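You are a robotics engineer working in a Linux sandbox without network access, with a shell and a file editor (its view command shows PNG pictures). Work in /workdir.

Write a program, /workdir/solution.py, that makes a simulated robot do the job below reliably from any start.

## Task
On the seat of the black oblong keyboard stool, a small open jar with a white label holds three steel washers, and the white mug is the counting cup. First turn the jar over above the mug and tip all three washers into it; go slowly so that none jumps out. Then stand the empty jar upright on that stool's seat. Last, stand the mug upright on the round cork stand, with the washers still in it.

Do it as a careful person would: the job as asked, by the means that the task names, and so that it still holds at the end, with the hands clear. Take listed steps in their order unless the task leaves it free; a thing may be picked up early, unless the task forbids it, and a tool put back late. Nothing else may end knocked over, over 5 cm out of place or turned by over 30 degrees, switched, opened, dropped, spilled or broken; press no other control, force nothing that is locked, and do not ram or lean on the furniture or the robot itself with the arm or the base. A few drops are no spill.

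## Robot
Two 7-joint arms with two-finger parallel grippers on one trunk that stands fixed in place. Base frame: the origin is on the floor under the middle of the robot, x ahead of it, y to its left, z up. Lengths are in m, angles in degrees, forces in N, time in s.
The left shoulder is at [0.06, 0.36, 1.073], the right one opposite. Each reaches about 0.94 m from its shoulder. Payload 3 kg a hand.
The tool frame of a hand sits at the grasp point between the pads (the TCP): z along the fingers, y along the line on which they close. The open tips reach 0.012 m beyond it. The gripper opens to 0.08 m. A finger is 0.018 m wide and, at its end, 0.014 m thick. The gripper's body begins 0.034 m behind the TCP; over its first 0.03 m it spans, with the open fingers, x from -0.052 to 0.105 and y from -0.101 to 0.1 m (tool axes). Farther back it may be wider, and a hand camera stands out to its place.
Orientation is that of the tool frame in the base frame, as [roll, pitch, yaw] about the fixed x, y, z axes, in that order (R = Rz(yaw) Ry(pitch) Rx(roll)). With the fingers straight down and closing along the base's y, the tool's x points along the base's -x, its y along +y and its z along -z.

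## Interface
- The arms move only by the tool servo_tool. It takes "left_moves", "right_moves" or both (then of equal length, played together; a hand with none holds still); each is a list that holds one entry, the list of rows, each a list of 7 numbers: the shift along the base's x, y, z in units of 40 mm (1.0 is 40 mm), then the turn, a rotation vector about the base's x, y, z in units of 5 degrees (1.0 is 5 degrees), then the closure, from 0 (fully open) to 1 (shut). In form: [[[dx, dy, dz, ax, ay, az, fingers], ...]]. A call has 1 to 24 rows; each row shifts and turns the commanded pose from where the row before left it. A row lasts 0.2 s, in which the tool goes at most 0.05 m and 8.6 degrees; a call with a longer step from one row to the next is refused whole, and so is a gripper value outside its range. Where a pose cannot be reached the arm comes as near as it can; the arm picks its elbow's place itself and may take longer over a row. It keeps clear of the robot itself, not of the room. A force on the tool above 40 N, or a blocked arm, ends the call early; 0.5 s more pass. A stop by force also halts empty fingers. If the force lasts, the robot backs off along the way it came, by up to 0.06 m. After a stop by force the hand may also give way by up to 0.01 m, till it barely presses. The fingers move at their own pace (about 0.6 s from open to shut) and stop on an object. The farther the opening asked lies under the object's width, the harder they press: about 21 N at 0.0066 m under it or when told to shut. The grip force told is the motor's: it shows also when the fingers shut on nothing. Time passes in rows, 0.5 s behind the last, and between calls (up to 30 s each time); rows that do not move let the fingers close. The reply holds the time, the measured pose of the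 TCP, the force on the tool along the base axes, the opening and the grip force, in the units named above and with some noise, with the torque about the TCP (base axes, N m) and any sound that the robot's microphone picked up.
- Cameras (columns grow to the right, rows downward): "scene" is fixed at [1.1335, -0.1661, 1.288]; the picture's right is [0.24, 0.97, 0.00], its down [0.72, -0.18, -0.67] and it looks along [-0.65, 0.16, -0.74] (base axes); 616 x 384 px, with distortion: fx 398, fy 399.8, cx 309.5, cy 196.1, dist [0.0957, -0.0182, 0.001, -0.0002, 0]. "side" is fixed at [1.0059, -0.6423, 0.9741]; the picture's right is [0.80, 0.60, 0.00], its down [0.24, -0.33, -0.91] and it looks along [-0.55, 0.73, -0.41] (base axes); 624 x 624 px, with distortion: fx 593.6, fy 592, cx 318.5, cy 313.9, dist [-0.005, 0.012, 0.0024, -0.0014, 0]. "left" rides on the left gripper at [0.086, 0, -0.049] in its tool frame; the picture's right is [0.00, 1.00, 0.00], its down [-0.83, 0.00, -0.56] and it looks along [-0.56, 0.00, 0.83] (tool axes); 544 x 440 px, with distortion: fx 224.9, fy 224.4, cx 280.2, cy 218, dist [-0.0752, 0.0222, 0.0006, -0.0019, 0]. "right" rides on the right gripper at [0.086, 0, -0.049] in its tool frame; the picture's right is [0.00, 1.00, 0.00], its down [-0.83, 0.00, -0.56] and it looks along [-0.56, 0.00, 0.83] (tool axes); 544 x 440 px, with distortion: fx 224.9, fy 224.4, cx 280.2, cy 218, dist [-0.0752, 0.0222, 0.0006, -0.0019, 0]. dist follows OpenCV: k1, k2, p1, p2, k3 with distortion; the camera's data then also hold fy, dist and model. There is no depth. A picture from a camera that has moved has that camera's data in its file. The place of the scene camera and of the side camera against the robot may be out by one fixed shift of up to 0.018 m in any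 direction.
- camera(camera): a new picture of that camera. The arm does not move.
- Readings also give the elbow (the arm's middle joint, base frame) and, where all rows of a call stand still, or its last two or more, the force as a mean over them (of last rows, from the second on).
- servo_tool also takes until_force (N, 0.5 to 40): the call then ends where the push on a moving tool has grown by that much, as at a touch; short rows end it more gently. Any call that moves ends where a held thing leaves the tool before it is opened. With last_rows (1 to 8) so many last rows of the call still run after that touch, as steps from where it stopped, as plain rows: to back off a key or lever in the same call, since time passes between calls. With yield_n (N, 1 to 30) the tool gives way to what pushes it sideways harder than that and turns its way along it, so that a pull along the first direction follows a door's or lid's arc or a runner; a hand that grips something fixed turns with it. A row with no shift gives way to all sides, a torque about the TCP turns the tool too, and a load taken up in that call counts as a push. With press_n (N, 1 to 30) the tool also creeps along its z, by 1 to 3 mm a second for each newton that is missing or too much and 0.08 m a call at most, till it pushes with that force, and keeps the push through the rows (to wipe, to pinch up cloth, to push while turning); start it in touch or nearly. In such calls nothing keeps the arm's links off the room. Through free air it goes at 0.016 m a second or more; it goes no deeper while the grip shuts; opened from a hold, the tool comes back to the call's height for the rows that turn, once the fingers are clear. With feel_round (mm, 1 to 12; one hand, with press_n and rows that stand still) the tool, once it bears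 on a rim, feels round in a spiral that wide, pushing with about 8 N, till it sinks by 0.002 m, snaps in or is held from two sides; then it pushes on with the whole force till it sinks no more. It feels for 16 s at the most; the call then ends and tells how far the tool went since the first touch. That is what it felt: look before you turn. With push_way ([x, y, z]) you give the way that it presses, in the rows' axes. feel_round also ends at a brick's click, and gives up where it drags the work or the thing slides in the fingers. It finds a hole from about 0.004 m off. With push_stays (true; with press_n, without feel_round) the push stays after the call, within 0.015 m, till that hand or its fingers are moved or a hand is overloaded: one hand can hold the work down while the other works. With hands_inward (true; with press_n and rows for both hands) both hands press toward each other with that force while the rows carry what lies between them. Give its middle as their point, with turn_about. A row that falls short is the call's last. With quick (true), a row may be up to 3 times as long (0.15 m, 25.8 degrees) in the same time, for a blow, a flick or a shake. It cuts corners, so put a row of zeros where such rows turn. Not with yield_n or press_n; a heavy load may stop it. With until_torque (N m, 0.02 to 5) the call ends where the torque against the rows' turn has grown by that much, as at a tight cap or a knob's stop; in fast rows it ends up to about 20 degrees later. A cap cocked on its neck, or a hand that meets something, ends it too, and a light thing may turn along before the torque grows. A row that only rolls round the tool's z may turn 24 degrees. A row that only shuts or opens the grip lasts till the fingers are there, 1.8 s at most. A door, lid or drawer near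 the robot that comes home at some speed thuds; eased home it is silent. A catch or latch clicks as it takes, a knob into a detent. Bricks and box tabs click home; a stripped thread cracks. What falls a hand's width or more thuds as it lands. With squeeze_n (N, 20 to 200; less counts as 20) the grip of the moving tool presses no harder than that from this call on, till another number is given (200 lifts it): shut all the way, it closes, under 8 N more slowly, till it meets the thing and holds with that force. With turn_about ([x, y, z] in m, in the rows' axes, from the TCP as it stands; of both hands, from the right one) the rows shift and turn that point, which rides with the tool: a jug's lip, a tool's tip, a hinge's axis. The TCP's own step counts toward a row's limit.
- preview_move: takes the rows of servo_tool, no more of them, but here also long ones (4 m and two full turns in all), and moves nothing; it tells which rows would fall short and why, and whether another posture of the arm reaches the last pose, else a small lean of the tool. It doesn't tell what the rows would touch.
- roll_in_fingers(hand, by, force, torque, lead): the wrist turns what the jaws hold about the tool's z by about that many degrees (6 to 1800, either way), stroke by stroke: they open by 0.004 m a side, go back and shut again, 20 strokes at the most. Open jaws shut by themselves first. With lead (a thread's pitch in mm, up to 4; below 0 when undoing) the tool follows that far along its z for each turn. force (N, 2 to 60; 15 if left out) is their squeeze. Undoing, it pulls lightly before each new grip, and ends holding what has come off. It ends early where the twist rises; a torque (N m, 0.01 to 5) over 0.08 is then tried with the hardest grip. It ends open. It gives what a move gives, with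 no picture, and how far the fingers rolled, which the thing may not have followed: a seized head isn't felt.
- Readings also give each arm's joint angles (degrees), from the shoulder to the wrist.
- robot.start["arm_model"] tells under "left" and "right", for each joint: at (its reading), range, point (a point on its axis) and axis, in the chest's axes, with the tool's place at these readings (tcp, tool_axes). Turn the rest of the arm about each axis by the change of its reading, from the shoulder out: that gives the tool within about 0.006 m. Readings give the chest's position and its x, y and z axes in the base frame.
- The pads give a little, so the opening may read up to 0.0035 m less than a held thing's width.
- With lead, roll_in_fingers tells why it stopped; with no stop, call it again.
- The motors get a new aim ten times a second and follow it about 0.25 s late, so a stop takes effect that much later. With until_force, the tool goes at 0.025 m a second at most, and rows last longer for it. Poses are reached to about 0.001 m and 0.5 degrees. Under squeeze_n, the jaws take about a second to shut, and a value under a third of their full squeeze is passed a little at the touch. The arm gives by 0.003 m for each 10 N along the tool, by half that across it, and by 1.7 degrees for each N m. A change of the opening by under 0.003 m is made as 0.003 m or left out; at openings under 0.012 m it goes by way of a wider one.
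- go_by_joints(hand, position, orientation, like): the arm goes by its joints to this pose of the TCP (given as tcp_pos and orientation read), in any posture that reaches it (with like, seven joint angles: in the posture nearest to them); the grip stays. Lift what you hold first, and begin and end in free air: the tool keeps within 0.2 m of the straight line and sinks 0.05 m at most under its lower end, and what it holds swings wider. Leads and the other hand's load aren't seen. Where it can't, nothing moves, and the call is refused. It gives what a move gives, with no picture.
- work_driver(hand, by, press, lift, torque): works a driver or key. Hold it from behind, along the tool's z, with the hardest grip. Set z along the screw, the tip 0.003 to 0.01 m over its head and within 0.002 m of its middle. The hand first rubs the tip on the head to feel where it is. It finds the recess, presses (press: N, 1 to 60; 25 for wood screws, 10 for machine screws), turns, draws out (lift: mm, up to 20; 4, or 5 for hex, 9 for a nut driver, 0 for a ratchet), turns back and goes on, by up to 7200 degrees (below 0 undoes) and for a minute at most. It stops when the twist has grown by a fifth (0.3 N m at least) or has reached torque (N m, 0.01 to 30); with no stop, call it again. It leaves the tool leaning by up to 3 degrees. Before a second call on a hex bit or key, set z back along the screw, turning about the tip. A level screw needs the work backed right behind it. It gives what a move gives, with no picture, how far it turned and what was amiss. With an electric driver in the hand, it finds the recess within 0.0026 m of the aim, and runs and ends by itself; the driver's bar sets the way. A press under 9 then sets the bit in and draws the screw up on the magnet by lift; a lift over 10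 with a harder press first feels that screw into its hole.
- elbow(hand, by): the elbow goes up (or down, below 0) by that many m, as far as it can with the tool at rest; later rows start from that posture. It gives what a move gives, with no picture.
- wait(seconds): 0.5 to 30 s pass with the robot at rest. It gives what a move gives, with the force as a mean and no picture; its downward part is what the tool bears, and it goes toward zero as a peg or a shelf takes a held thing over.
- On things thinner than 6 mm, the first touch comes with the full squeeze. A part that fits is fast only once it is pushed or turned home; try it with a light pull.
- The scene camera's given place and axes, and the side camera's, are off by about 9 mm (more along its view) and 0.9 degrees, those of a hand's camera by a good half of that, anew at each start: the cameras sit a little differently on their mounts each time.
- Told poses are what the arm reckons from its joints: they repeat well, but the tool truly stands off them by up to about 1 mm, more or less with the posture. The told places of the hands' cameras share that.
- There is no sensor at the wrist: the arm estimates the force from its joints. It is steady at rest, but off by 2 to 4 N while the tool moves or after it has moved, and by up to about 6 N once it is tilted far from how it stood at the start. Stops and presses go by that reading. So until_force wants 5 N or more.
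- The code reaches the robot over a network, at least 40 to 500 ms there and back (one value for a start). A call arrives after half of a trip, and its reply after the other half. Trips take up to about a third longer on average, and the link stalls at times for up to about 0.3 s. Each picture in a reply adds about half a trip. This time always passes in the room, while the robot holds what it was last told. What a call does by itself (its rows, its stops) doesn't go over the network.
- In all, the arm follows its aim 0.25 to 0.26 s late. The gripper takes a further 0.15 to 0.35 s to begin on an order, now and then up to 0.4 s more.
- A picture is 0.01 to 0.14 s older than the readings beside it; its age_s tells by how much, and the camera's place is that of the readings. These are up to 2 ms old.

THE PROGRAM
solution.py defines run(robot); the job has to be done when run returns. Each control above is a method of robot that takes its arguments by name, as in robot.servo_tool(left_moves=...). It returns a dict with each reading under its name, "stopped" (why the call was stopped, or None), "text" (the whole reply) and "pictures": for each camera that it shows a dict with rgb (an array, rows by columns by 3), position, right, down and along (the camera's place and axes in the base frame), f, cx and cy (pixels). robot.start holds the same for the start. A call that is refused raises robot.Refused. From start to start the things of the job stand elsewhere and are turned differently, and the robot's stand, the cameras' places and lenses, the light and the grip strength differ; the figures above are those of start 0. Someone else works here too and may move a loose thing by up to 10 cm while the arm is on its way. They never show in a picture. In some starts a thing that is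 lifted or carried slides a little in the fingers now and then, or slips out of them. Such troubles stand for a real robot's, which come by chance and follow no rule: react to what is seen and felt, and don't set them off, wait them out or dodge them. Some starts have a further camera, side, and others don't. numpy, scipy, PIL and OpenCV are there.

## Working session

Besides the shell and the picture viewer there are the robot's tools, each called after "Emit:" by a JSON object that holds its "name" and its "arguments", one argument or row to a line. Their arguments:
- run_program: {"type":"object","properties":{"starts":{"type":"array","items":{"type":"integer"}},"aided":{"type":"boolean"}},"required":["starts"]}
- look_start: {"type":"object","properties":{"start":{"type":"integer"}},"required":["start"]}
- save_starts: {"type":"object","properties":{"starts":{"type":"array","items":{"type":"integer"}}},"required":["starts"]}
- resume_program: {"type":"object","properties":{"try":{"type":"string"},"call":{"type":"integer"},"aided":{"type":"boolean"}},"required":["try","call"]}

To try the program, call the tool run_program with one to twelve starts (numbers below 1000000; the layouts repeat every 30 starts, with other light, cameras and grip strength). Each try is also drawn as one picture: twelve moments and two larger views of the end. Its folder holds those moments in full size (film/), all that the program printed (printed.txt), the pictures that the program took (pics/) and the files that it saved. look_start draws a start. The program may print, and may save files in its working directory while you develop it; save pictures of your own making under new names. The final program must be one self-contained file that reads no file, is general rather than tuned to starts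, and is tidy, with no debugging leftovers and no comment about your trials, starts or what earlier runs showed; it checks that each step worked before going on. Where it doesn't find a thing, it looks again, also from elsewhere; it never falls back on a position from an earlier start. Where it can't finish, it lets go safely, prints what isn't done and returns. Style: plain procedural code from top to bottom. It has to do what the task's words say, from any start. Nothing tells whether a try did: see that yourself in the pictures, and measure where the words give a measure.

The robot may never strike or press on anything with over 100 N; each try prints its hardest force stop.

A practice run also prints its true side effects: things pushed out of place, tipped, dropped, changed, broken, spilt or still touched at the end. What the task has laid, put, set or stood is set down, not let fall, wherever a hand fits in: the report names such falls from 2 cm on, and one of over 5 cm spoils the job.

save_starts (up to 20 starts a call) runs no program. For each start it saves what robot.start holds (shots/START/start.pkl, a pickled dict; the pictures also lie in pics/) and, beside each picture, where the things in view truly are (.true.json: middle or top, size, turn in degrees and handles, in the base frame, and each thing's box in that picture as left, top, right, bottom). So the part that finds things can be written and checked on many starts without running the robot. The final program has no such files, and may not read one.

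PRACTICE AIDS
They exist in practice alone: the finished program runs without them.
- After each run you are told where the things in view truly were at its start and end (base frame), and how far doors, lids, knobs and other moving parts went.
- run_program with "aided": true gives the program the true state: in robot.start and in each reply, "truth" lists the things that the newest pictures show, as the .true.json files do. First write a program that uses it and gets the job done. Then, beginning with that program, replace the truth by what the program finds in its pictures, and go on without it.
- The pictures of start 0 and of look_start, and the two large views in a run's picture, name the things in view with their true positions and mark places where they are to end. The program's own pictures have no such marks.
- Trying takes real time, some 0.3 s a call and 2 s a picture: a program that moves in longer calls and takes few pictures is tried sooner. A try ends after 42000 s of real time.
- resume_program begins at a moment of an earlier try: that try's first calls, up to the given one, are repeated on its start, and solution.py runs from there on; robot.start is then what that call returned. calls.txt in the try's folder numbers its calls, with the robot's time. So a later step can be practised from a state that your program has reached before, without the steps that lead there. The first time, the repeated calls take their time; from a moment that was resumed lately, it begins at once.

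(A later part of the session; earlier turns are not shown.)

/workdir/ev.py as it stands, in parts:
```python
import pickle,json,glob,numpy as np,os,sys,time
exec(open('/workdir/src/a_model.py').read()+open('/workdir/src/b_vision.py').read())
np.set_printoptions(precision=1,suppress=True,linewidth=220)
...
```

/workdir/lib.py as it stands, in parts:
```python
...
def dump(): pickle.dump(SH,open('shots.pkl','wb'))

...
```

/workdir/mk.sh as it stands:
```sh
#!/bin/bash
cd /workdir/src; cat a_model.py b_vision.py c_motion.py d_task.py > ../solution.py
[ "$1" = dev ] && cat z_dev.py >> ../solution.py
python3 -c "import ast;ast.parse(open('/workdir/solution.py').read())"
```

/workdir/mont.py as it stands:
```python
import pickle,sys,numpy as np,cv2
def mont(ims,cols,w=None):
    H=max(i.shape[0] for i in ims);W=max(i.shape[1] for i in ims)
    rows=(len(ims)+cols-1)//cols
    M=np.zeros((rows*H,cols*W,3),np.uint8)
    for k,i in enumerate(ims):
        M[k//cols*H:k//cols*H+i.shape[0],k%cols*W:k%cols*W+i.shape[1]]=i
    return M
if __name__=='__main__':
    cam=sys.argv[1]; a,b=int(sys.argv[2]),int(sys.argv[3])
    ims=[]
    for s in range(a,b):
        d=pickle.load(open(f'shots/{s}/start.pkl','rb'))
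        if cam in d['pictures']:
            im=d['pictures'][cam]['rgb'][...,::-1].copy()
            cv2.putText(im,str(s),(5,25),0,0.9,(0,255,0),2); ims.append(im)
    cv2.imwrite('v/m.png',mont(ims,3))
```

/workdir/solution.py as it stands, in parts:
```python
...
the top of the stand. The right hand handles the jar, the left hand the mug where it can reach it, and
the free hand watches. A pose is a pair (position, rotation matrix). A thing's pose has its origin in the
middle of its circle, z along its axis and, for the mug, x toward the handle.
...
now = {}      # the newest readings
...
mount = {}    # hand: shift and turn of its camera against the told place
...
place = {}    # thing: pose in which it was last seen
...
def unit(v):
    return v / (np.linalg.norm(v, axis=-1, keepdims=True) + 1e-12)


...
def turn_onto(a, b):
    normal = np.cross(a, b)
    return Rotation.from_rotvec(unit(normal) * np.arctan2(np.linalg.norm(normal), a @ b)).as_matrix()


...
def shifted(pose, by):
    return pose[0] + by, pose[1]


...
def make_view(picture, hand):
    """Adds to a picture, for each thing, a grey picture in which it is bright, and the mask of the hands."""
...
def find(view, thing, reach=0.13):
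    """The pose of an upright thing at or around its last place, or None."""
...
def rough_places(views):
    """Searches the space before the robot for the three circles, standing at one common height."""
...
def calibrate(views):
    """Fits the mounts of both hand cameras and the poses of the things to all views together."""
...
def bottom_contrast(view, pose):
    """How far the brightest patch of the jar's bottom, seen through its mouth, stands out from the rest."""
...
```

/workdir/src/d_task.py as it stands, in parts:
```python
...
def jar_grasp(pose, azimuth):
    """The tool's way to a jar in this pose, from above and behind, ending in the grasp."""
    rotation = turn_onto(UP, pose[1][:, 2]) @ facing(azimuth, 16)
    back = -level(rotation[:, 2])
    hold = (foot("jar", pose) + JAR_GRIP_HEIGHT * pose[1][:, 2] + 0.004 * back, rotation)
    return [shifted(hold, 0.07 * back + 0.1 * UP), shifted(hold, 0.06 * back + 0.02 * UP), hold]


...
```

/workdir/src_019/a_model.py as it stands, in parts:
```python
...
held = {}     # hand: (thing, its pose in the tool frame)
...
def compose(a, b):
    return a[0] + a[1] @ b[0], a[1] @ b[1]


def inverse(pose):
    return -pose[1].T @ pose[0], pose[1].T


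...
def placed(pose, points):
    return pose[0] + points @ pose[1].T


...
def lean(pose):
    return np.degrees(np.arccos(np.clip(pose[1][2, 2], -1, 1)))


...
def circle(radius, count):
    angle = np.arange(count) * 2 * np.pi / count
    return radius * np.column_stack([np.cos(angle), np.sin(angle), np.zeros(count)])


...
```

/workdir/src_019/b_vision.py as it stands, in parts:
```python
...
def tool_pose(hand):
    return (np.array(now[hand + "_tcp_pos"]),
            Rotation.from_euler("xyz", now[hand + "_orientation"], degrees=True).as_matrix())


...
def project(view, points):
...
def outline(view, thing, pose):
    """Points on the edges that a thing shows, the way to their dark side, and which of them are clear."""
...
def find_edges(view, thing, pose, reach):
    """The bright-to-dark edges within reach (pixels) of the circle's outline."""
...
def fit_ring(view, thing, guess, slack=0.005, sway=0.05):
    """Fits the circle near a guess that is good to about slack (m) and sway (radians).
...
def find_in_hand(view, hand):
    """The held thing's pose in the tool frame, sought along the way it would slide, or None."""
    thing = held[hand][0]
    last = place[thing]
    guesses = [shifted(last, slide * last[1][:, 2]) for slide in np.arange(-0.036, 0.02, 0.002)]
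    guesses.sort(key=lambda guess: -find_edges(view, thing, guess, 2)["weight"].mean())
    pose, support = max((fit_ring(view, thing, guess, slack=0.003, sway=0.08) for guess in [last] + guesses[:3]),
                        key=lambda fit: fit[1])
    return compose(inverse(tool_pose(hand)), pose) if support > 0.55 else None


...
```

View /workdir/v/m.png

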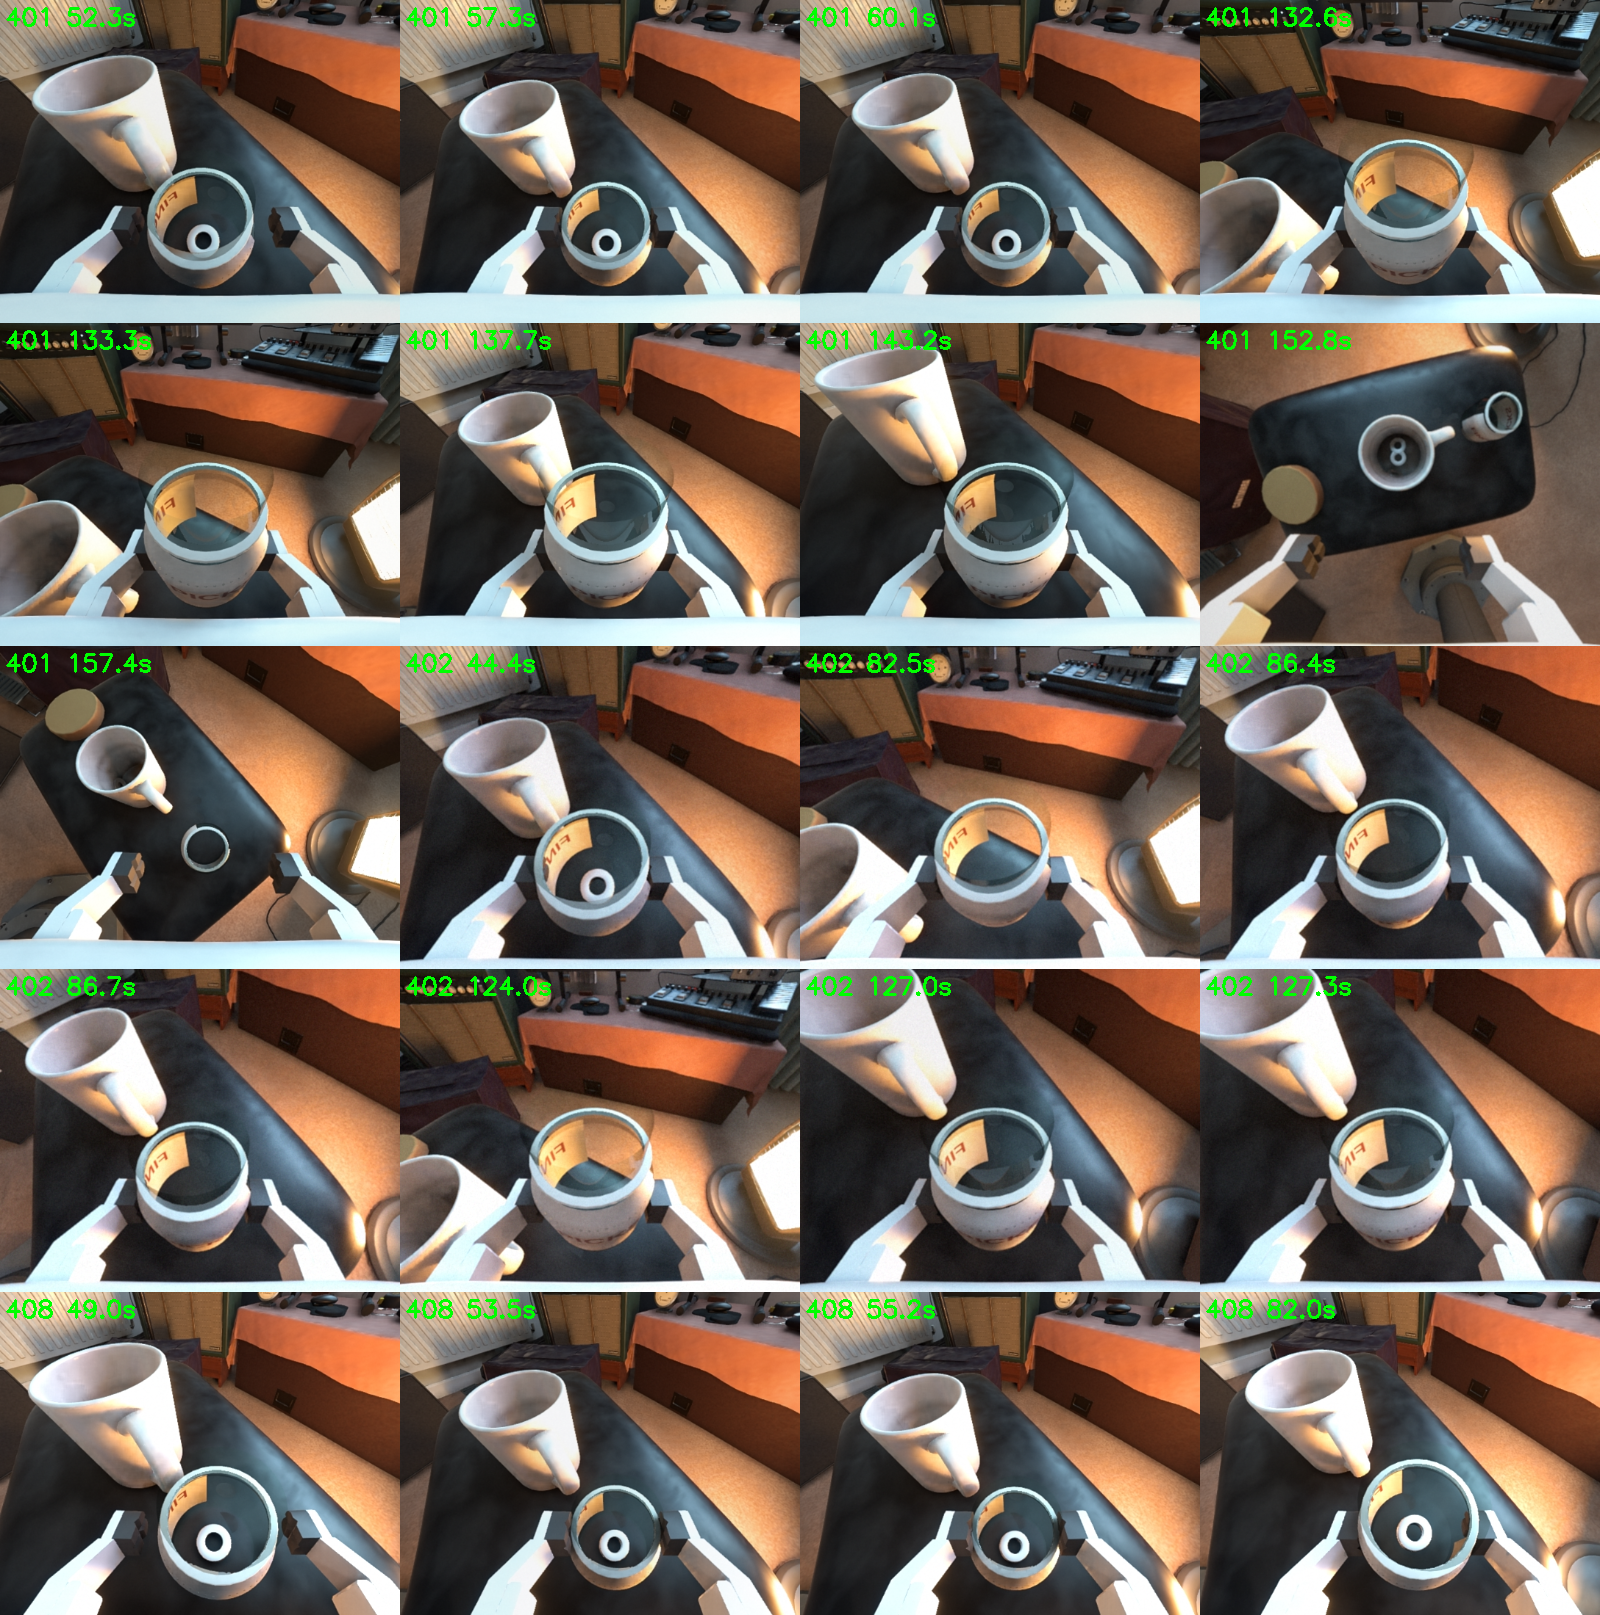

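```bash
cd /workdir && cat > rp.py <<'EOF'
import cv2,glob,json,numpy as np
import solution as S
def cams(d):
    C=[l.split() for l in open(d+'/calls.txt') if 'camera' in l]
    L=sorted(p for p in glob.glob(d+'/pics/*.png') if '/000_' not in p)
    return [(float(c[1]),p) for c,p in zip(C,L)]
def load(p,width=0.08):
    j=json.load(open(p[:-4]+'.json')); hand=p.split('_')[-1][:-4]
    pic={k:(np.array(v) if isinstance(v,list) else v) for k,v in j.items()}
    pic['rgb']=cv2.imread(p)[...,::-1].copy()
    A=np.array([pic['right'],pic['down'],pic['along']]).T
    T=np.array([[0,1,0],[-0.83,0,-0.56],[-0.56,0,0.83]]).T
    R=S.Rotation.from_matrix(A@T.T).as_matrix(); pos=pic['position']-R@S.CAMERA
    for h in S.HANDS:
        S.mount.setdefault(h,np.zeros(6))
        S.now[h+'_tcp_pos']=pos if h==hand else [0,0,3]; S.now[h+'_orientation']=S.Rotation.from_matrix(R).as_euler('xyz',degrees=True); S.now[h+'_width']=width
    return S.make_view(pic,hand)
def calib(d):
    c=cams(d); S.mount.clear(); S.place.clear(); V=[load(p) for _,p in c[:8]]
    S.place.update(S.rough_places(V[:2])); S.calibrate(V); return c
EOF
cat > t20.py <<'EOF'
from rp import *
d='runs/020_start401'; c=calib(d); print({k:(v[0].round(4),v[1][:,2].round(2)) for k,v in S.place.items()})
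first=S.place['jar']; c=dict(c)
v=load(c[157.4]); crop=v['rgb'][230:320,235:325,::-1]; ims=[cv2.resize(crop,None,fx=6,fy=6,interpolation=cv2.INTER_CUBIC)]
for tilt in ((0,0),(0.1,0),(-0.1,0),(0,0.1),(0,-0.1),(0.2,0),(-0.2,0)):
  for dz in (0,0.006,-0.006,0.012):
    S.place['jar']=(np.array([0.649,-0.188,0.536+dz]),S.turn_onto(S.UP,S.unit(np.array([*tilt,1.]))))
    p=S.find(v,'jar'); print(tilt,dz,p and (p[0].round(4),p[1][:,2].round(2),S.bottom_contrast(v,p)))
cv2.imwrite('v/m.png',ims[0])
print([ (t,json.load(open(p[:-4]+'.json'))['position']) for t,p in c.items() if 130<t<160])
EOF
python3 t20.py
```

```text
{'mug': (array([ 0.6537, -0.0559,  0.5628]), array([ 0.02, -0.02,  1.  ])), 'jar': (array([ 0.6539, -0.1608,  0.5367]), array([ 0.06, -0.  ,  1.  ])), 'stand': (array([0.6702, 0.1357, 0.485 ]), array([0.04, 0.08, 1.  ]))}
(0, 0) 0 (array([ 0.6456, -0.1929,  0.5359]), array([-0.  , -0.01,  1.  ]), np.float64(0.09448107719421373))
(0, 0) 0.006 (array([ 0.6455, -0.1929,  0.5365]), array([-0.01, -0.02,  1.  ]), np.float64(0.09176063537597656))
(0, 0) -0.006 (array([ 0.6455, -0.1929,  0.5354]), array([ 0.01, -0.  ,  1.  ]), np.float64(0.09916053771972688))
(0, 0) 0.012 (array([ 0.6456, -0.1929,  0.5371]), array([-0.02, -0.02,  1.  ]), np.float64(0.08725242614746165))
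(0.1, 0) 0 (array([ 0.6458, -0.1928,  0.536 ]), array([0.1 , 0.01, 1.  ]), np.float64(0.1259453630447389))
(0.1, 0) 0.006 (array([ 0.6459, -0.1928,  0.5365]), array([0.1 , 0.01, 1.  ]), np.float64(0.12536115646362322))
(0.1, 0) -0.006 (array([ 0.6458, -0.1928,  0.5354]), array([0.09, 0.01, 1.  ]), np.float64(0.12455989837646442))
(0.1, 0) 0.012 (array([ 0.6459, -0.1928,  0.537 ]), array([0.11, 0.  , 0.99]), np.float64(0.1289844512939453))
(-0.1, 0) 0 (array([ 0.6454, -0.1929,  0.5368]), array([-0.08, -0.01,  1.  ]), np.float64(0.07999930381774867))
(-0.1, 0) 0.006 (array([ 0.6454, -0.1929,  0.5373]), array([-0.09, -0.02,  1.  ]), np.float64(0.07817432403564428))
(-0.1, 0) -0.006 (array([ 0.6454, -0.1929,  0.536 ]), array([-0.07, -0.  ,  1.  ]), np.float64(0.08336194992065504))
(-0.1, 0) 0.012 (array([ 0.6454, -0.1929,  0.5382]), array([-0.11, -0.03,  0.99]), np.float64(0.07547598838806202))
(0, 0.1) 0 (array([ 0.6456, -0.1926,  0.536 ]), array([0.02, 0.09, 1.  ]), np.float64(0.18208431720733653))
(0, 0.1) 0.006 (array([ 0.6456, -0.1926,  0.5366]), array([0.01, 0.1 , 1.  ]), np.float64(0.18754393577575712))
(0, 0.1) -0.006 (array([ 0.6456, -0.1926,  0.5355]), array([0.02, 0.09, 1.  ]), np.float64(0.18914923667907768))
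(0, 0.1) 0.012 (array([ 0.6456, -0.1925,  0.5372]), array([-0.  ,  0.11,  0.99]), np.float64(0.17776341915130622))
(0, -0.1) 0 (array([ 0.6456, -0.1931,  0.5367]), array([-0.01, -0.09,  1.  ]), np.float64(0.08372101783752406))
(0, -0.1) 0.006 (array([ 0.6456, -0.1931,  0.5373]), array([-0.02, -0.1 ,  0.99]), np.float64(0.08071566581726053))
(0, -0.1) -0.006 (array([ 0.6456, -0.1931,  0.536 ]), array([ 0.  , -0.07,  1.  ]), np.float64(0.0883284473419188))
(0, -0.1) 0.012 (array([ 0.6456, -0.1931,  0.5382]), array([-0.03, -0.13,  0.99]), np.float64(0.07860507965087926))
(0.2, 0) 0 (array([ 0.6461, -0.1927,  0.5366]), array([0.18, 0.03, 0.98]), np.float64(0.4091503429412846))
(0.2, 0) 0.006 (array([ 0.6462, -0.1927,  0.5373]), array([0.19, 0.03, 0.98]), np.float64(0.4088680076599118))
(0.2, 0) -0.006 (array([ 0.6461, -0.1928,  0.5358]), array([0.17, 0.03, 0.98]), np.float64(0.4080136489868158))
(0.2, 0) 0.012 (array([ 0.6463, -0.1927,  0.538 ]), array([0.22, 0.03, 0.98]), np.float64(0.3830624103546141))
(-0.2, 0) 0 (array([ 0.6453, -0.1928,  0.5376]), array([-0.14, -0.02,  0.99]), np.float64(0.07454929828643841))
(-0.2, 0) 0.006 (array([ 0.6453, -0.1928,  0.5384]), array([-0.15, -0.02,  0.99]), np.float64(0.07351412296295123))
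(-0.2, 0) -0.006 (array([ 0.6453, -0.1928,  0.5368]), array([-0.12, -0.01,  0.99]), np.float64(0.07681028842926008))
(-0.2, 0) 0.012 (array([ 0.6453, -0.1928,  0.5396]), array([-0.18, -0.03,  0.98]), np.float64(0.0697884321212765))
[(131.1, [0.655, 0.0728, 0.814]), (132.6, [0.6655, -0.1791, 0.6701]), (133.3, [0.6655, -0.1791, 0.6701]), (137.7, [0.6396, -0.2025, 0.6317]), (143.2, [0.6378, -0.2054, 0.5954]), (152.8, [0.6554, -0.0566, 0.7444]), (157.4, [0.6565, -0.1816, 0.7183])]
```

View /workdir/v/m.png

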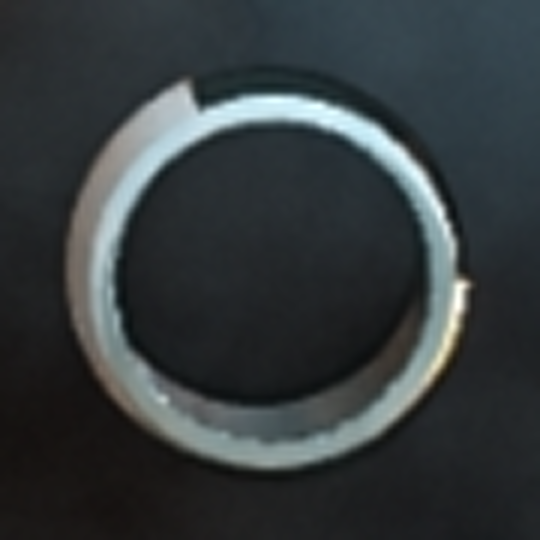

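```bash
cd /workdir && cat > t21.py <<'EOF'
from rp import *
from mont import mont
ims=[]
def draw(v,pose,txt):
    im=cv2.resize(v['rgb'][150:400,160:410,::-1],None,fx=1.6,fy=1.6,interpolation=cv2.INTER_CUBIC)
    if pose:
        for q in S.project(v,S.outline(v,'jar',pose)[0])[::2]: cv2.circle(im,tuple(((q-[160,150]+0.5)*1.6).astype(int)),1,(0,0,255),-1)
    cv2.putText(im,txt,(5,20),0,0.6,(0,255,0),2); ims.append(im)
for s,ts in ((401,[88.9,94.6,132.6,133.3,137.7,143.2]),(402,[44.4,49.1,82.5,86.4,86.7,90.6,124.0,127.0,127.3,130.2])):
    d=f'runs/020_start{s}'; c=dict(calib(d)); jar=S.place['jar']
    S.held.clear(); S.held['right']=('jar',S.compose(S.inverse(S.jar_grasp(jar,48)[2]),jar))
    for t in ts:
        v=load(c[t],0.056); S.place['jar']=S.compose(S.tool_pose('right'),S.held['right'][1])
        h=S.find_in_hand(v,'right'); p=None
        if h: S.held['right']=('jar',h); p=S.compose(S.tool_pose('right'),h)
        print(s,t,h and (h[0].round(4),h[1][:,2].round(2),p[0].round(4),p[1][:,2].round(2),S.bottom_contrast(v,p)))
        draw(v,p,f'{s} {t}')
cv2.imwrite('v/m.png',mont(ims,4))
EOF
python3 t21.py
```

```text
401 88.9 (array([ 0.0246,  0.0027, -0.0019]), array([ 0.96,  0.01, -0.29]), array([ 0.661 , -0.1854,  0.5595]), array([ 0.07, -0.  ,  1.  ]), np.float64(1.0980412149429322))
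401 94.6 (array([ 0.0246,  0.0025, -0.002 ]), array([ 0.96,  0.  , -0.3 ]), array([ 0.6921, -0.1743,  0.5961]), array([-0.01, -0.01,  1.  ]), np.float64(0.9373014736175538))
401 132.6 None
401 133.3 None
401 137.7 (array([ 0.0418,  0.0029, -0.0045]), array([ 0.95,  0.01, -0.3 ]), array([ 0.6569, -0.1821,  0.5749]), array([ 0.08, -0.01,  1.  ]), np.float64(0.08292973518371571))
401 143.2 (array([ 0.0422,  0.0028, -0.001 ]), array([ 0.98,  0.01, -0.17]), array([ 0.6574, -0.1821,  0.5379]), array([0.15, 0.09, 0.98]), None)
402 44.4 (array([ 0.0225, -0.0008, -0.0009]), array([ 0.96, -0.  , -0.29]), array([ 0.6536, -0.1227,  0.5578]), array([0.06, 0.  , 1.  ]), np.float64(1.0734518051147468))
402 49.1 (array([ 0.0224, -0.0008, -0.0009]), array([ 0.96,  0.  , -0.29]), array([ 0.6919, -0.1241,  0.5956]), array([-0.  , -0.01,  1.  ]), np.float64(0.948138828277588))
402 82.5 (array([ 0.027 , -0.0009,  0.0026]), array([ 0.96,  0.  , -0.28]), array([ 0.6974, -0.1225,  0.5984]), array([ 0., -0.,  1.]), np.float64(0.33334074020385707))
402 86.4 (array([ 0.0263, -0.0009,  0.0043]), array([ 0.97, -0.  , -0.24]), array([ 0.6573, -0.133 ,  0.5507]), array([0.25, 0.11, 0.96]), None)
402 86.7 (array([ 0.0263, -0.0008,  0.0042]), array([ 0.97, -0.  , -0.24]), array([ 0.6573, -0.1329,  0.5509]), array([0.25, 0.12, 0.96]), None)
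402 90.6 (array([ 0.0262, -0.0009,  0.0043]), array([ 0.97,  0.  , -0.24]), array([ 0.7026, -0.119 ,  0.6021]), array([0.04, 0.  , 1.  ]), None)
402 124.0 (array([ 0.0357, -0.001 ,  0.0039]), array([ 0.98, -0.  , -0.2 ]), array([ 0.7054, -0.1197,  0.6115]), array([0.08, 0.03, 1.  ]), None)
402 127.0 (array([ 0.0358, -0.001 ,  0.0038]), array([ 0.98, -0.01, -0.2 ]), array([ 0.6588, -0.1306,  0.5497]), array([0.25, 0.28, 0.93]), None)
402 127.3 (array([ 0.0357, -0.0009,  0.0039]), array([ 0.98, -0.  , -0.2 ]), array([ 0.6588, -0.1303,  0.5496]), array([0.25, 0.28, 0.93]), None)
402 130.2 (array([ 0.0358, -0.0009,  0.0038]), array([ 0.98, -0.01, -0.2 ]), array([ 0.6588, -0.1299,  0.5365]), array([0.21, 0.26, 0.94]), None)
```

View /workdir/v/m.png

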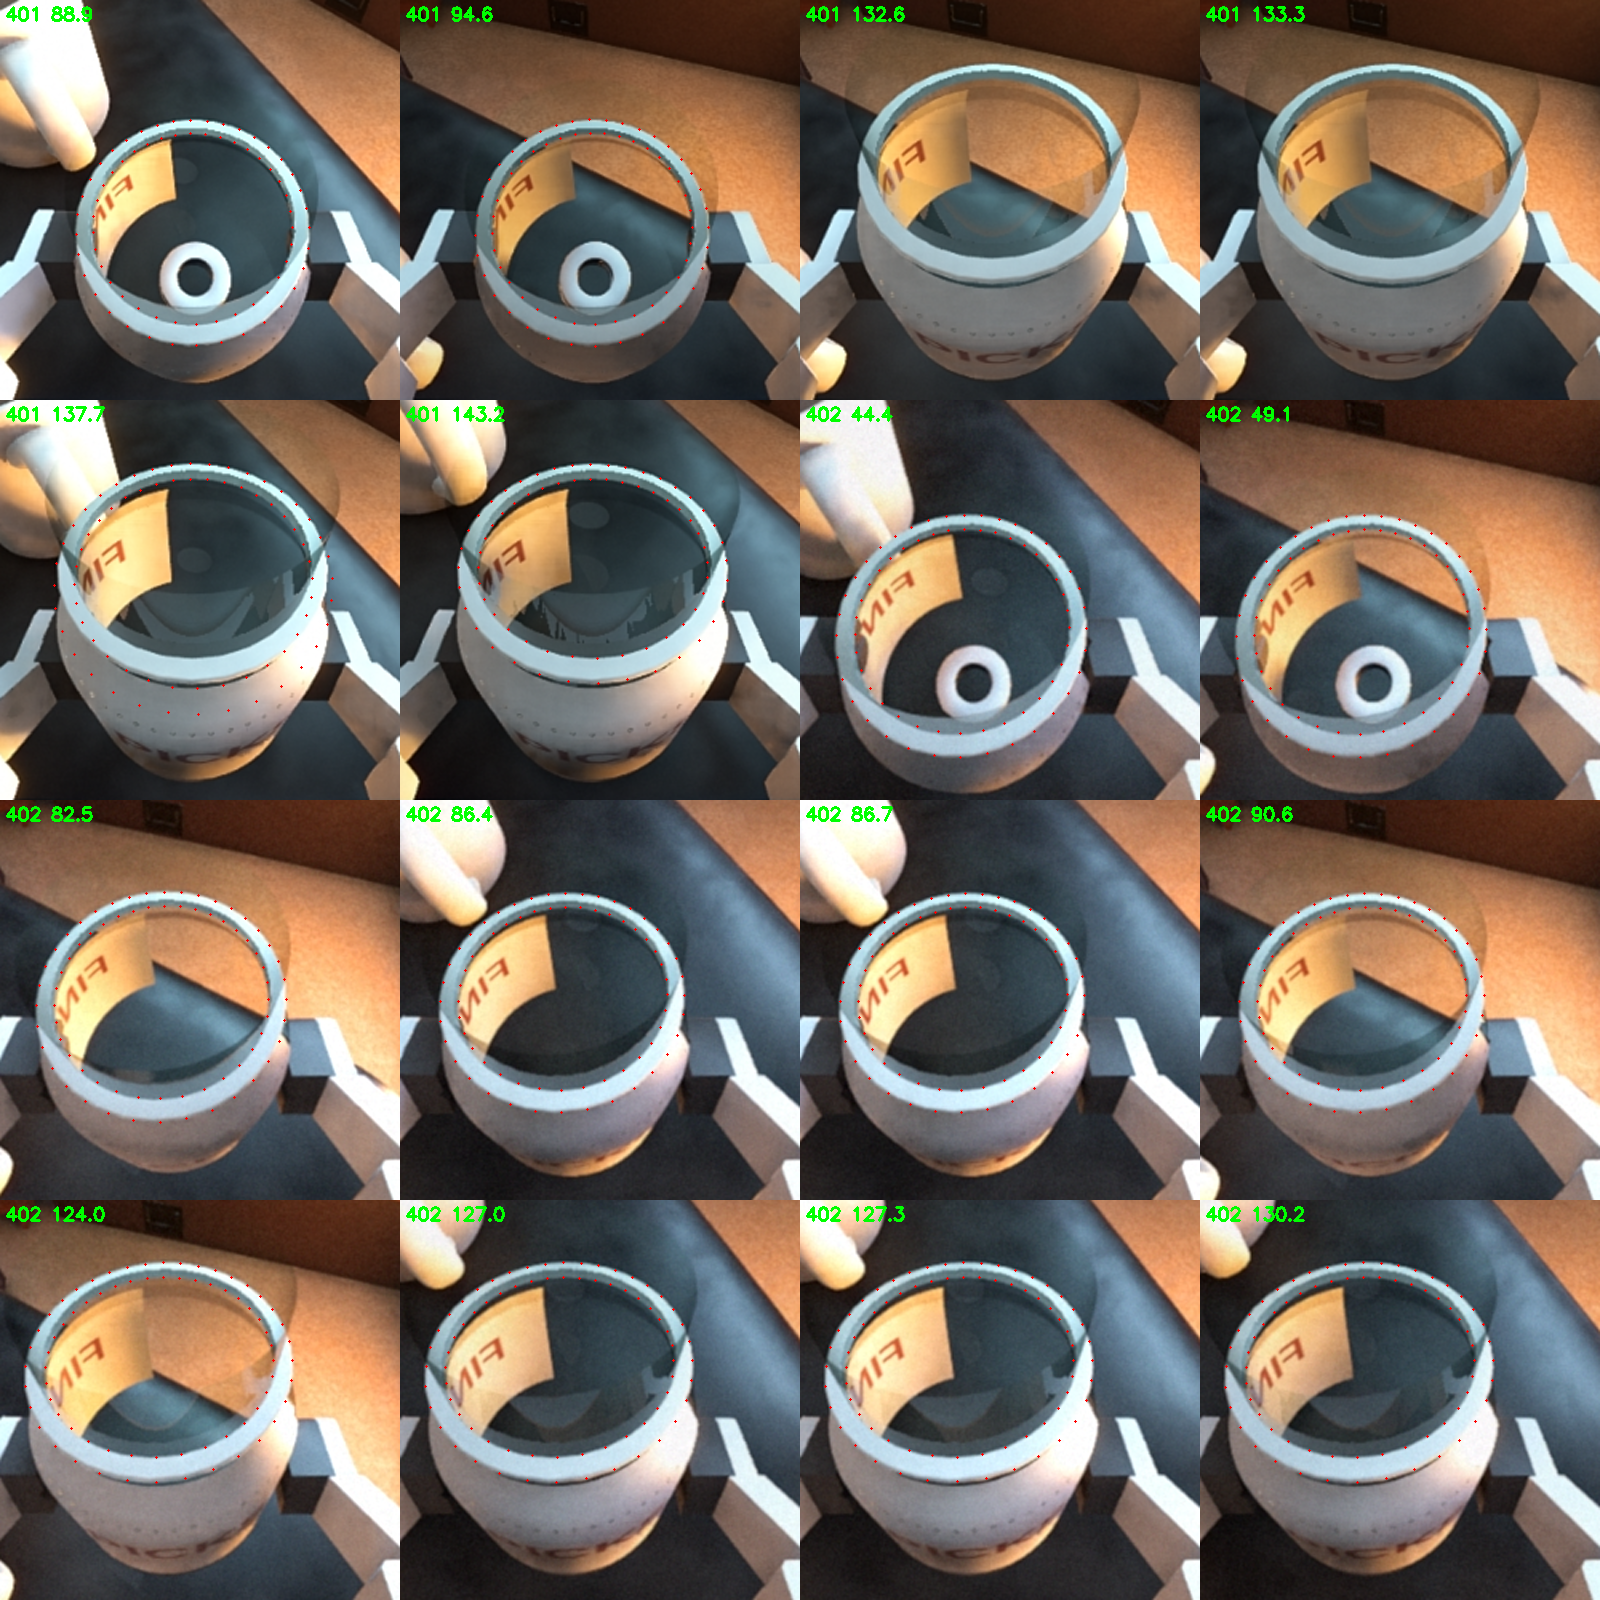

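```bash
cd /workdir && ls runs | cut -d_ -f1 | sort | uniq -c | paste -sd' '; nproc; python3 - <<'EOF'
import pickle,glob,numpy as np
SH=pickle.load(open('runs/017_start20/shots.pkl','rb'))
sh=SH[15]; print([k for k in sh]); print([t for t in sh['truth'] if t['name']=='small jar'])
print(len(glob.glob('runs/*/shots.pkl')))
EOF
```

```text
      1 002       1 004       1 005       1 006       6 007       6 008       2 009       1 010      12 011      12 012       3 013      12 014       1 015       1 016       2 017      12 019      12 020
2
['stopped', 'text', 'time_s', 'left_tcp_pos', 'left_orientation', 'left_contact_force', 'left_wrist_torque', 'left_width', 'left_gripper_force', 'left_joint angles', 'left_elbow', 'right_tcp_pos', 'right_orientation', 'right_contact_force', 'right_wrist_torque', 'right_width', 'right_gripper_force', 'right_joint angles', 'right_elbow', 'chest position', 'chest axes', 'truth', 'pictures', "left joints allow a turn about the tool's z of", "right joints allow a turn about the tool's z of", 'left_mean force', 'right_mean force', 'taken', 'tag', 'mount', 'place', 'held']
[{'name': 'small jar', 'centre': [0.691, -0.171, 0.572], 'size': [0.058, 0.058, 0.086], 'yaw': -121.0, 'tilt': 1, 'foot_top_z': [0.529, 0.616]}]
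54
```

```bash
cd /workdir && cat > mkds.py <<'EOF'
import pickle,glob,numpy as np
D=[]
for f in sorted(glob.glob('runs/*/shots.pkl')):
    if int(f[5:8])<9: continue
    try: SH=pickle.load(open(f,'rb'))
    except Exception: continue
    for sh in SH:
        if 'right' in sh['pictures'] and sh.get('held',{}).get('right',[0])[0]=='jar':
            t=[t for t in sh.get('truth',[]) if t['name']=='small jar']
            if t: D.append(dict(run=f[5:-10],tag=sh['tag'],pic=sh['pictures']['right'],now={k:v for k,v in sh.items() if k.endswith(('tcp_pos','orientation','width'))},mount=sh['mount'],held=sh['held']['right'][1],centre=np.array(t[0]['centre']),tilt=t[0].get('tilt',0)))
pickle.dump(D,open('ds.pkl','wb')); print(len(D))
EOF
python3 mkds.py; cat > t22.py <<'EOF'
import pickle,numpy as np,solution as S
D=pickle.load(open('ds.pkl','rb')); R=[]
for d in D:
    S.now.update(d['now']); S.mount.update(d['mount']); S.held['right']=('jar',d['held']); v=S.make_view(d['pic'],'right')
    T=S.tool_pose('right'); S.place['jar']=S.compose(T,d['held'])
    h=S.find_in_hand(v,'right')
    if not h: print(d['run'],d['tag'],None); continue
    p=S.compose(T,h); _,sup=S.fit_ring(v,'jar',p,0.0005,0.005)
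    e=(p[0]-0.0265*p[1][:,2]-d['centre'])*1000; mid=S.placed(S.inverse(T),d['centre'])*1000
    piv=np.degrees(np.arcsin(h[1][2,2]))+16
    R.append((sup,np.linalg.norm(e),S.lean(p)-d['tilt'],piv))
    if sup<0.7 or abs(S.lean(p)-d['tilt'])>3 or abs(piv)>4: print(d['run'],d['tag'],'sup %.2f'%sup,'e',e.round(1),'lean %.1f true %d'%(S.lean(p),d['tilt']),'pivot %.1f'%piv,'roll %.1f'%np.degrees(h[1][1,2]),'ring',(h[0]*1000).round(1),'mid',mid.round(1))
print(np.percentile(np.array(R),[0,2,10,50,90,98,100],axis=0).round(2))
EOF
time python3 t22.py
```

```text
220
011_start10 29 sup 0.89 e [ 1.4 -2.7 -1.7] lean 5.5 true 4 pivot -5.3 roll 1.2 ring [11.4  2.8  1.5] mid [-11.8  -0.7   9.9]
011_start10 30 sup 0.84 e [ 2.7 -0.6 -2.8] lean 4.6 true 6 pivot -6.2 roll 1.0 ring [10.6  3.4  1. ] mid [-12.    0.4   8.7]
011_start10 31 sup 0.81 e [ 2.7 -0.8 -2.9] lean 3.7 true 6 pivot -7.0 roll 0.5 ring [10.6  3.2  1.6] mid [-11.7   0.3   9.7]
011_start19 24 sup 0.84 e [ 0.3  1.1 -1.6] lean 7.0 true 6 pivot -9.4 roll 0.2 ring [23.6 -0.  -1.2] mid [0.9 0.3 8.7]
011_start19 25 sup 1.00 e [ 0.1  0.3 -0.6] lean 7.5 true 7 pivot -7.5 roll 0.3 ring [22.6 -0.5 -0.1] mid [-1.2 -0.3 10.1]
011_start19 29 sup 1.00 e [-0.4  0.3 -1.3] lean 7.5 true 7 pivot -7.5 roll 0.4 ring [22.3 -0.4 -0.2] mid [-0.7 -0.1 10.3]
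011_start19 30 sup 0.86 e [-0.1  0.6 -0.9] lean 3.6 true 4 pivot -8.2 roll 0.3 ring [22.   0.1 -0.2] mid [-1.4  0.3  9.9]
011_start19 31 sup 0.88 e [ 0.5  0.9 -1.6] lean 3.3 true 4 pivot -8.6 roll 0.2 ring [22.1 -0.1 -0.3] mid [-1.  -0.1  9.1]
012_start30 20 sup 0.87 e [-1.8 -0.1 -2.2] lean 2.4 true 2 pivot -4.9 roll 0.2 ring [21.7 -0.8 -4.6] mid [-0.5  0.3  5.3]
012_start30 21 sup 0.85 e [-1.4  0.  -2.5] lean 1.8 true 2 pivot -5.6 roll -0.1 ring [21.6 -0.9 -4.6] mid [-0.3  0.2  5.1]
014_start2 23 sup 0.68 e [ 1.   0.7 -1.2] lean 1.7 true 1 pivot -1.1 roll -0.4 ring [23.6  0.6 -3.2] mid [-1.   0.5  3.1]
[[ 0.68  0.27 -2.3  -9.43]
 [ 0.74  0.63 -1.55 -7.32]
 [ 0.8   1.18 -0.8  -3.12]
 [ 0.87  2.12  0.3  -0.35]
 [ 0.95  3.46  1.2   0.96]
 [ 0.99  3.69  1.81  1.65]
 [ 1.    4.03  2.91  2.22]]
real	0m56.849s
user	0m56.534s
sys	0m0.115s
```

```bash
cd /workdir && cat > t23.py <<'EOF'
from rp import *
import time
for s,ts in ((401,[94.6,132.6,137.7,143.2]),(402,[49.1,82.5,86.4,124.0,127.0])):
    d=f'runs/020_start{s}'; c=dict(calib(d)); jar=S.place['jar']
    h0=S.compose(S.inverse(S.jar_grasp(jar,48)[2]),jar)
    for k,t in enumerate(ts):
        v=load(c[t],0.056); T=S.tool_pose('right'); out=[]
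        if k==0:
            S.held['right']=('jar',h0); S.place['jar']=S.compose(T,h0); h0=S.find_in_hand(v,'right'); continue
        for piv in (-20,-10,0,10,20):
            R=S.Rotation.from_euler('y',piv,degrees=True).as_matrix()
            for sl in np.arange(-0.004,0.026,0.004):
                g=(R@(h0[0]+sl*h0[1][:,2]),R@h0[1])
                p,sup=S.fit_ring(v,'jar',S.compose(T,g),0.003,0.08); h=S.compose(S.inverse(T),p)
                out.append((round(sup,2),(h[0]*1000).round(0).tolist(),round(np.degrees(np.arcsin(h[1][2,2]))+16)))
        out.sort(reverse=True); u=[]
        for o in out:
            if all(abs(o[2]-q[2])>3 or np.abs(np.subtract(o[1],q[1])).max()>2 for q in u): u.append(o)
        print(s,t,[(float(a),b,c_) for a,b,c_ in u[:5]])
EOF
time python3 t23.py
```

```text
401 132.6 [(0.97, [42.0, 3.0, -1.0], 6), (0.76, [42.0, 3.0, -5.0], -1), (0.71, [41.0, 3.0, -10.0], -13), (0.69, [42.0, 3.0, -10.0], -9), (0.65, [42.0, 3.0, -7.0], -6)]
401 137.7 [(0.84, [42.0, 3.0, -1.0], 6), (0.71, [42.0, 3.0, -4.0], -2), (0.65, [41.0, 3.0, -10.0], -17), (0.48, [37.0, 2.0, 0.0], 15), (0.47, [43.0, 3.0, 6.0], 19)]
401 143.2 [(0.89, [42.0, 3.0, -1.0], 6), (0.73, [42.0, 3.0, -5.0], -1), (0.51, [43.0, 3.0, 7.0], 19), (0.43, [36.0, 3.0, -0.0], 19), (0.42, [42.0, 3.0, -15.0], -20)]
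402 82.5 [(1.0, [27.0, -1.0, 3.0], 0), (0.77, [27.0, -1.0, 4.0], 5), (0.72, [26.0, -0.0, -4.0], -19), (0.71, [27.0, -1.0, -4.0], -15), (0.65, [27.0, -1.0, -2.0], -10)]
402 86.4 [(0.89, [26.0, -1.0, 4.0], 3), (0.71, [26.0, -0.0, -3.0], -19), (0.69, [27.0, -1.0, 5.0], 8), (0.68, [27.0, 1.0, -3.0], -9), (0.68, [27.0, -0.0, -3.0], -14)]
402 124.0 [(0.98, [36.0, -1.0, 4.0], 5), (0.73, [35.0, -1.0, 0.0], -2), (0.72, [35.0, 0.0, -5.0], -15), (0.67, [36.0, 0.0, -5.0], -9), (0.58, [37.0, -2.0, -9.0], -14)]
402 127.0 [(0.92, [36.0, -1.0, 4.0], 5), (0.65, [36.0, 1.0, -5.0], -9), (0.64, [36.0, -1.0, 0.0], -2), (0.59, [37.0, -1.0, -8.0], -13), (0.57, [35.0, -1.0, -4.0], -14)]
real	0m30.487s
user	0m33.424s
sys	0m0.271s
```

```bash
cd /workdir && cp solution.py old_sol.py && python3 - <<'EOF'
def sub(path, a, b):
    s=open(path).read(); assert s.count(a)==1,(path,a,s.count(a)); open(path,'w').write(s.replace(a,b))
sub('src/b_vision.py','''    """The held thing's pose in the tool frame, sought along the way it would slide, or None."""
    thing = held[hand][0]
    last = place[thing]
    guesses = [shifted(last, slide * last[1][:, 2]) for slide in np.arange(-0.036, 0.02, 0.002)]
    guesses.sort(key=lambda guess: -find_edges(view, thing, guess, 2)["weight"].mean())
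    pose, support = max((fit_ring(view, thing, guess, slack=0.003, sway=0.08) for guess in [last] + guesses[:3]),
                        key=lambda fit: fit[1])
    return compose(inverse(tool_pose(hand)), pose) if support > 0.55 else None
''','''    """The held thing's pose in the tool frame, sought where it would slide and pivot in the fingers, or None."""
    thing, last = held[hand]
    tool = tool_pose(hand)

    def pivoted(pose, degrees):
        return compose((np.zeros(3), Rotation.from_euler("y", degrees, degrees=True).as_matrix()), pose)

    def best_fit(guesses):
        fits = [fit_ring(view, thing, compose(tool, guess), slack=0.003, sway=0.08) for guess in guesses]
        pose, support = max(fits, key=lambda fit: fit[1])
        return compose(inverse(tool), pose), support

    guesses = [pivoted(shifted(last, slide * last[1][:, 2]), degrees)
               for slide in np.arange(-0.036, 0.027, 0.002) for degrees in (-8, -4, 0, 4, 8)]
    guesses.sort(key=lambda guess: -find_edges(view, thing, compose(tool, guess), 2)["weight"].mean())
    pose, _ = best_fit([last] + guesses[:3])
    pose, support = best_fit([pivoted(pose, degrees) for degrees in (0, -7, 7, -15, 15)])
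    return pose if support > 0.55 else None
''')
EOF
./mk.sh; cat > mkds2.py <<'EOF'
import pickle,glob,numpy as np
D=[]
for f in sorted(glob.glob('runs/*/shots.pkl')):
    if int(f[5:8])<11: continue
    SH=pickle.load(open(f,'rb'))
    for sh in SH:
        for hand in ('left','right'):
            if hand in sh['pictures'] and sh.get('held',{}).get(hand,[0])[0]=='mug':
                D.append(dict(run=f[5:-10],tag=sh['tag'],hand=hand,pic=sh['pictures'][hand],now={k:v for k,v in sh.items() if k.endswith(('tcp_pos','orientation','width'))},mount=sh['mount'],held=sh['held'][hand][1]))
pickle.dump(D,open('ds_mug.pkl','wb')); print(len(D))
EOF
python3 mkds2.py; cat > t24.py <<'EOF'
import pickle,sys,time,numpy as np,solution as N,old_sol as O
thing=sys.argv[1]; D=pickle.load(open('ds.pkl' if thing=='jar' else 'ds_mug.pkl','rb'))[::int(sys.argv[2])]
rng=np.random.default_rng(0); res={'old':[],'new':[]}; tm={'old':0,'new':0}
def run(S,d,hand,prior,v):
    S.held.clear(); S.held[hand]=(thing,prior); S.place[thing]=S.compose(S.tool_pose(hand),prior); return S.find_in_hand(v,hand)
for d in D:
    hand=d.get('hand','right')
    for S in (N,O): S.now.update(d['now']); S.mount.update(d['mount'])
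    v=N.make_view(d['pic'],hand); ref=run(O,d,hand,d['held'],v)
    if not ref: continue
    for k in range(3):
        if k==0: pr=d['held']
        else:
            R=N.Rotation.from_euler('y',rng.uniform(-10,10),degrees=True).as_matrix()
            pr=(R@(ref[0]+rng.uniform(-0.02,0.02)*ref[1][:,2]+[0,0,rng.uniform(-0.004,0.004)*(thing=='jar')]),R@ref[1])
        for name,S in (('old',O),('new',N)):
            t=time.time(); h=run(S,d,hand,pr,v); tm[name]+=time.time()-t
            res[name].append((k>0,)+((np.linalg.norm(h[0]-ref[0])*1000,np.degrees(np.arccos(min(1,h[1][:,2]@ref[1][:,2])))) if h else (np.nan,np.nan)))
for n,r in res.items():
    r=np.array(r,float)
    for p in (0,1):
        q=r[r[:,0]==p]; print(thing,n,'perturbed' if p else 'plain','n',len(q),'none',int(np.isnan(q[:,1]).sum()),'wrong',int(((q[:,1]>3)|(q[:,2]>4)).sum()),'max',np.nanmax(q[:,1:],0).round(1),'s/call %.2f'%(tm[n]/len(r)))
EOF
export OMP_NUM_THREADS=1 OPENBLAS_NUM_THREADS=1; (python3 t24.py jar 2 > j.txt &  python3 t24.py mug 2 > m.txt; wait); cat j.txt m.txt
```

```text
386
jar old plain n 110 none 0 wrong 0 max [0. 0.] s/call 0.18
jar old perturbed n 220 none 6 wrong 22 max [10.7 17.7] s/call 0.18
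jar new plain n 110 none 0 wrong 4 max [ 3.1 26. ] s/call 0.43
jar new perturbed n 220 none 0 wrong 12 max [ 3.5 31.6] s/call 0.43
mug old plain n 193 none 0 wrong 0 max [0. 0.] s/call 0.22
mug old perturbed n 386 none 19 wrong 3 max [6.  2.7] s/call 0.22
mug new plain n 193 none 0 wrong 0 max [0.3 0.2] s/call 0.53
mug new perturbed n 386 none 1 wrong 1 max [3.2 1.7] s/call 0.53
```

```bash
cd /workdir && cat > t25.py <<'EOF'
import pickle,sys,time,numpy as np,solution as N,old_sol as O
D=pickle.load(open('ds.pkl','rb'))
def run(S,prior,v):
    S.held.clear(); S.held['right']=('jar',prior); S.place['jar']=S.compose(S.tool_pose('right'),prior); return S.find_in_hand(v,'right')
for d in D[int(sys.argv[1])::2]:
    for S in (N,O): S.now.update(d['now']); S.mount.update(d['mount'])
    v=N.make_view(d['pic'],'right'); a=run(O,d['held'],v); b=run(N,d['held'],v)
    if np.degrees(np.arccos(min(1,a[1][:,2]@b[1][:,2])))>3:
        T=N.tool_pose('right'); print(d['run'],d['tag'],'true tilt',d['tilt'],[((h[0]*1000).round(1),round(np.degrees(np.arcsin(h[1][2,2]))+16),round(float(N.lean(N.compose(T,h)))),round(float(N.fit_ring(v,'jar',N.compose(T,h),0.0005,0.005)[1]),2)) for h in (a,b)])
EOF
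export OMP_NUM_THREADS=1 OPENBLAS_NUM_THREADS=1; (python3 t25.py 0 > j.txt &  python3 t25.py 1 > m.txt; wait); cat j.txt m.txt
```

```text
009_start0 19 true tilt 1 [(array([23.6,  0.7, -4.2]), 1, 2, 0.87), (array([22.7,  0.8, -4.1]), -2, 2, 0.98)]
011_start10 30 true tilt 6 [(array([10.6,  3.4,  1. ]), -6, 5, 0.84), (array([ 9.1,  3.4, -1. ]), -30, 21, 0.92)]
011_start15 15 true tilt 1 [(array([23.8, -0.5, -2.1]), 1, 1, 0.91), (array([21.9, -0. , -4.5]), -25, 25, 0.95)]
011_start19 16 true tilt 3 [(array([ 5. , -0.2,  4.3]), 1, 5, 0.8), (array([ 3.3, -0.3,  4.6]), -7, 5, 0.74)]
011_start19 31 true tilt 4 [(array([22.1, -0.1, -0.3]), -9, 3, 0.88), (array([20.6, -0.5, -2. ]), -29, 19, 0.92)]
012_start20 14 true tilt 3 [(array([22.7,  1.4, -4. ]), 0, 3, 0.88), (array([21.8,  1.3, -3.8]), -4, 2, 0.87)]
009_start0 15 true tilt 1 [(array([23.7,  0.7, -4.4]), 1, 1, 0.89), (array([22.9,  0.7, -4.3]), -3, 3, 0.98)]
011_start10 29 true tilt 4 [(array([11.4,  2.8,  1.5]), -5, 6, 0.89), (array([ 9.5,  2.9, -0.2]), -29, 30, 0.95)]
011_start10 31 true tilt 6 [(array([10.6,  3.2,  1.6]), -7, 4, 0.81), (array([ 9.2,  3.3, -0.2]), -30, 20, 0.91)]
011_start15 19 true tilt 2 [(array([23.9, -0.5, -2. ]), 0, 1, 0.9), (array([21.9, -0. , -4.3]), -24, 25, 0.93)]
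012_start21 19 true tilt 0 [(array([22.6, -0.5, -3.3]), 0, 1, 0.86), (array([21.6, -0.5, -3.2]), -4, 4, 0.84)]
012_start21 21 true tilt 3 [(array([22.5, -0.2, -3.4]), 0, 2, 0.8), (array([21.6, -0.2, -3.5]), -5, 4, 0.79)]
012_start23 21 true tilt 3 [(array([23.5,  1.6, -2.9]), -2, 3, 0.87), (array([22.5,  1.6, -2.7]), -5, 4, 0.89)]
014_start2 23 true tilt 1 [(array([23.6,  0.6, -3.2]), -1, 2, 0.68), (array([22.4,  0.7, -3. ]), -6, 4, 0.75)]
014_start2 28 true tilt 2 [(array([23.5,  0.4, -3.3]), -2, 2, 0.73), (array([22.5,  0.3, -3.2]), -6, 6, 0.75)]
014_start30 23 true tilt 3 [(array([21.2, -0.8,  0.6]), -2, 2, 0.96), (array([20.4, -0.8,  0.9]), -5, 5, 0.96)]
014_start30 25 true tilt 3 [(array([15.7, -0.6,  1. ]), -3, 2, 0.81), (array([14.6, -0.7,  1.3]), -8, 5, 0.83)]
```

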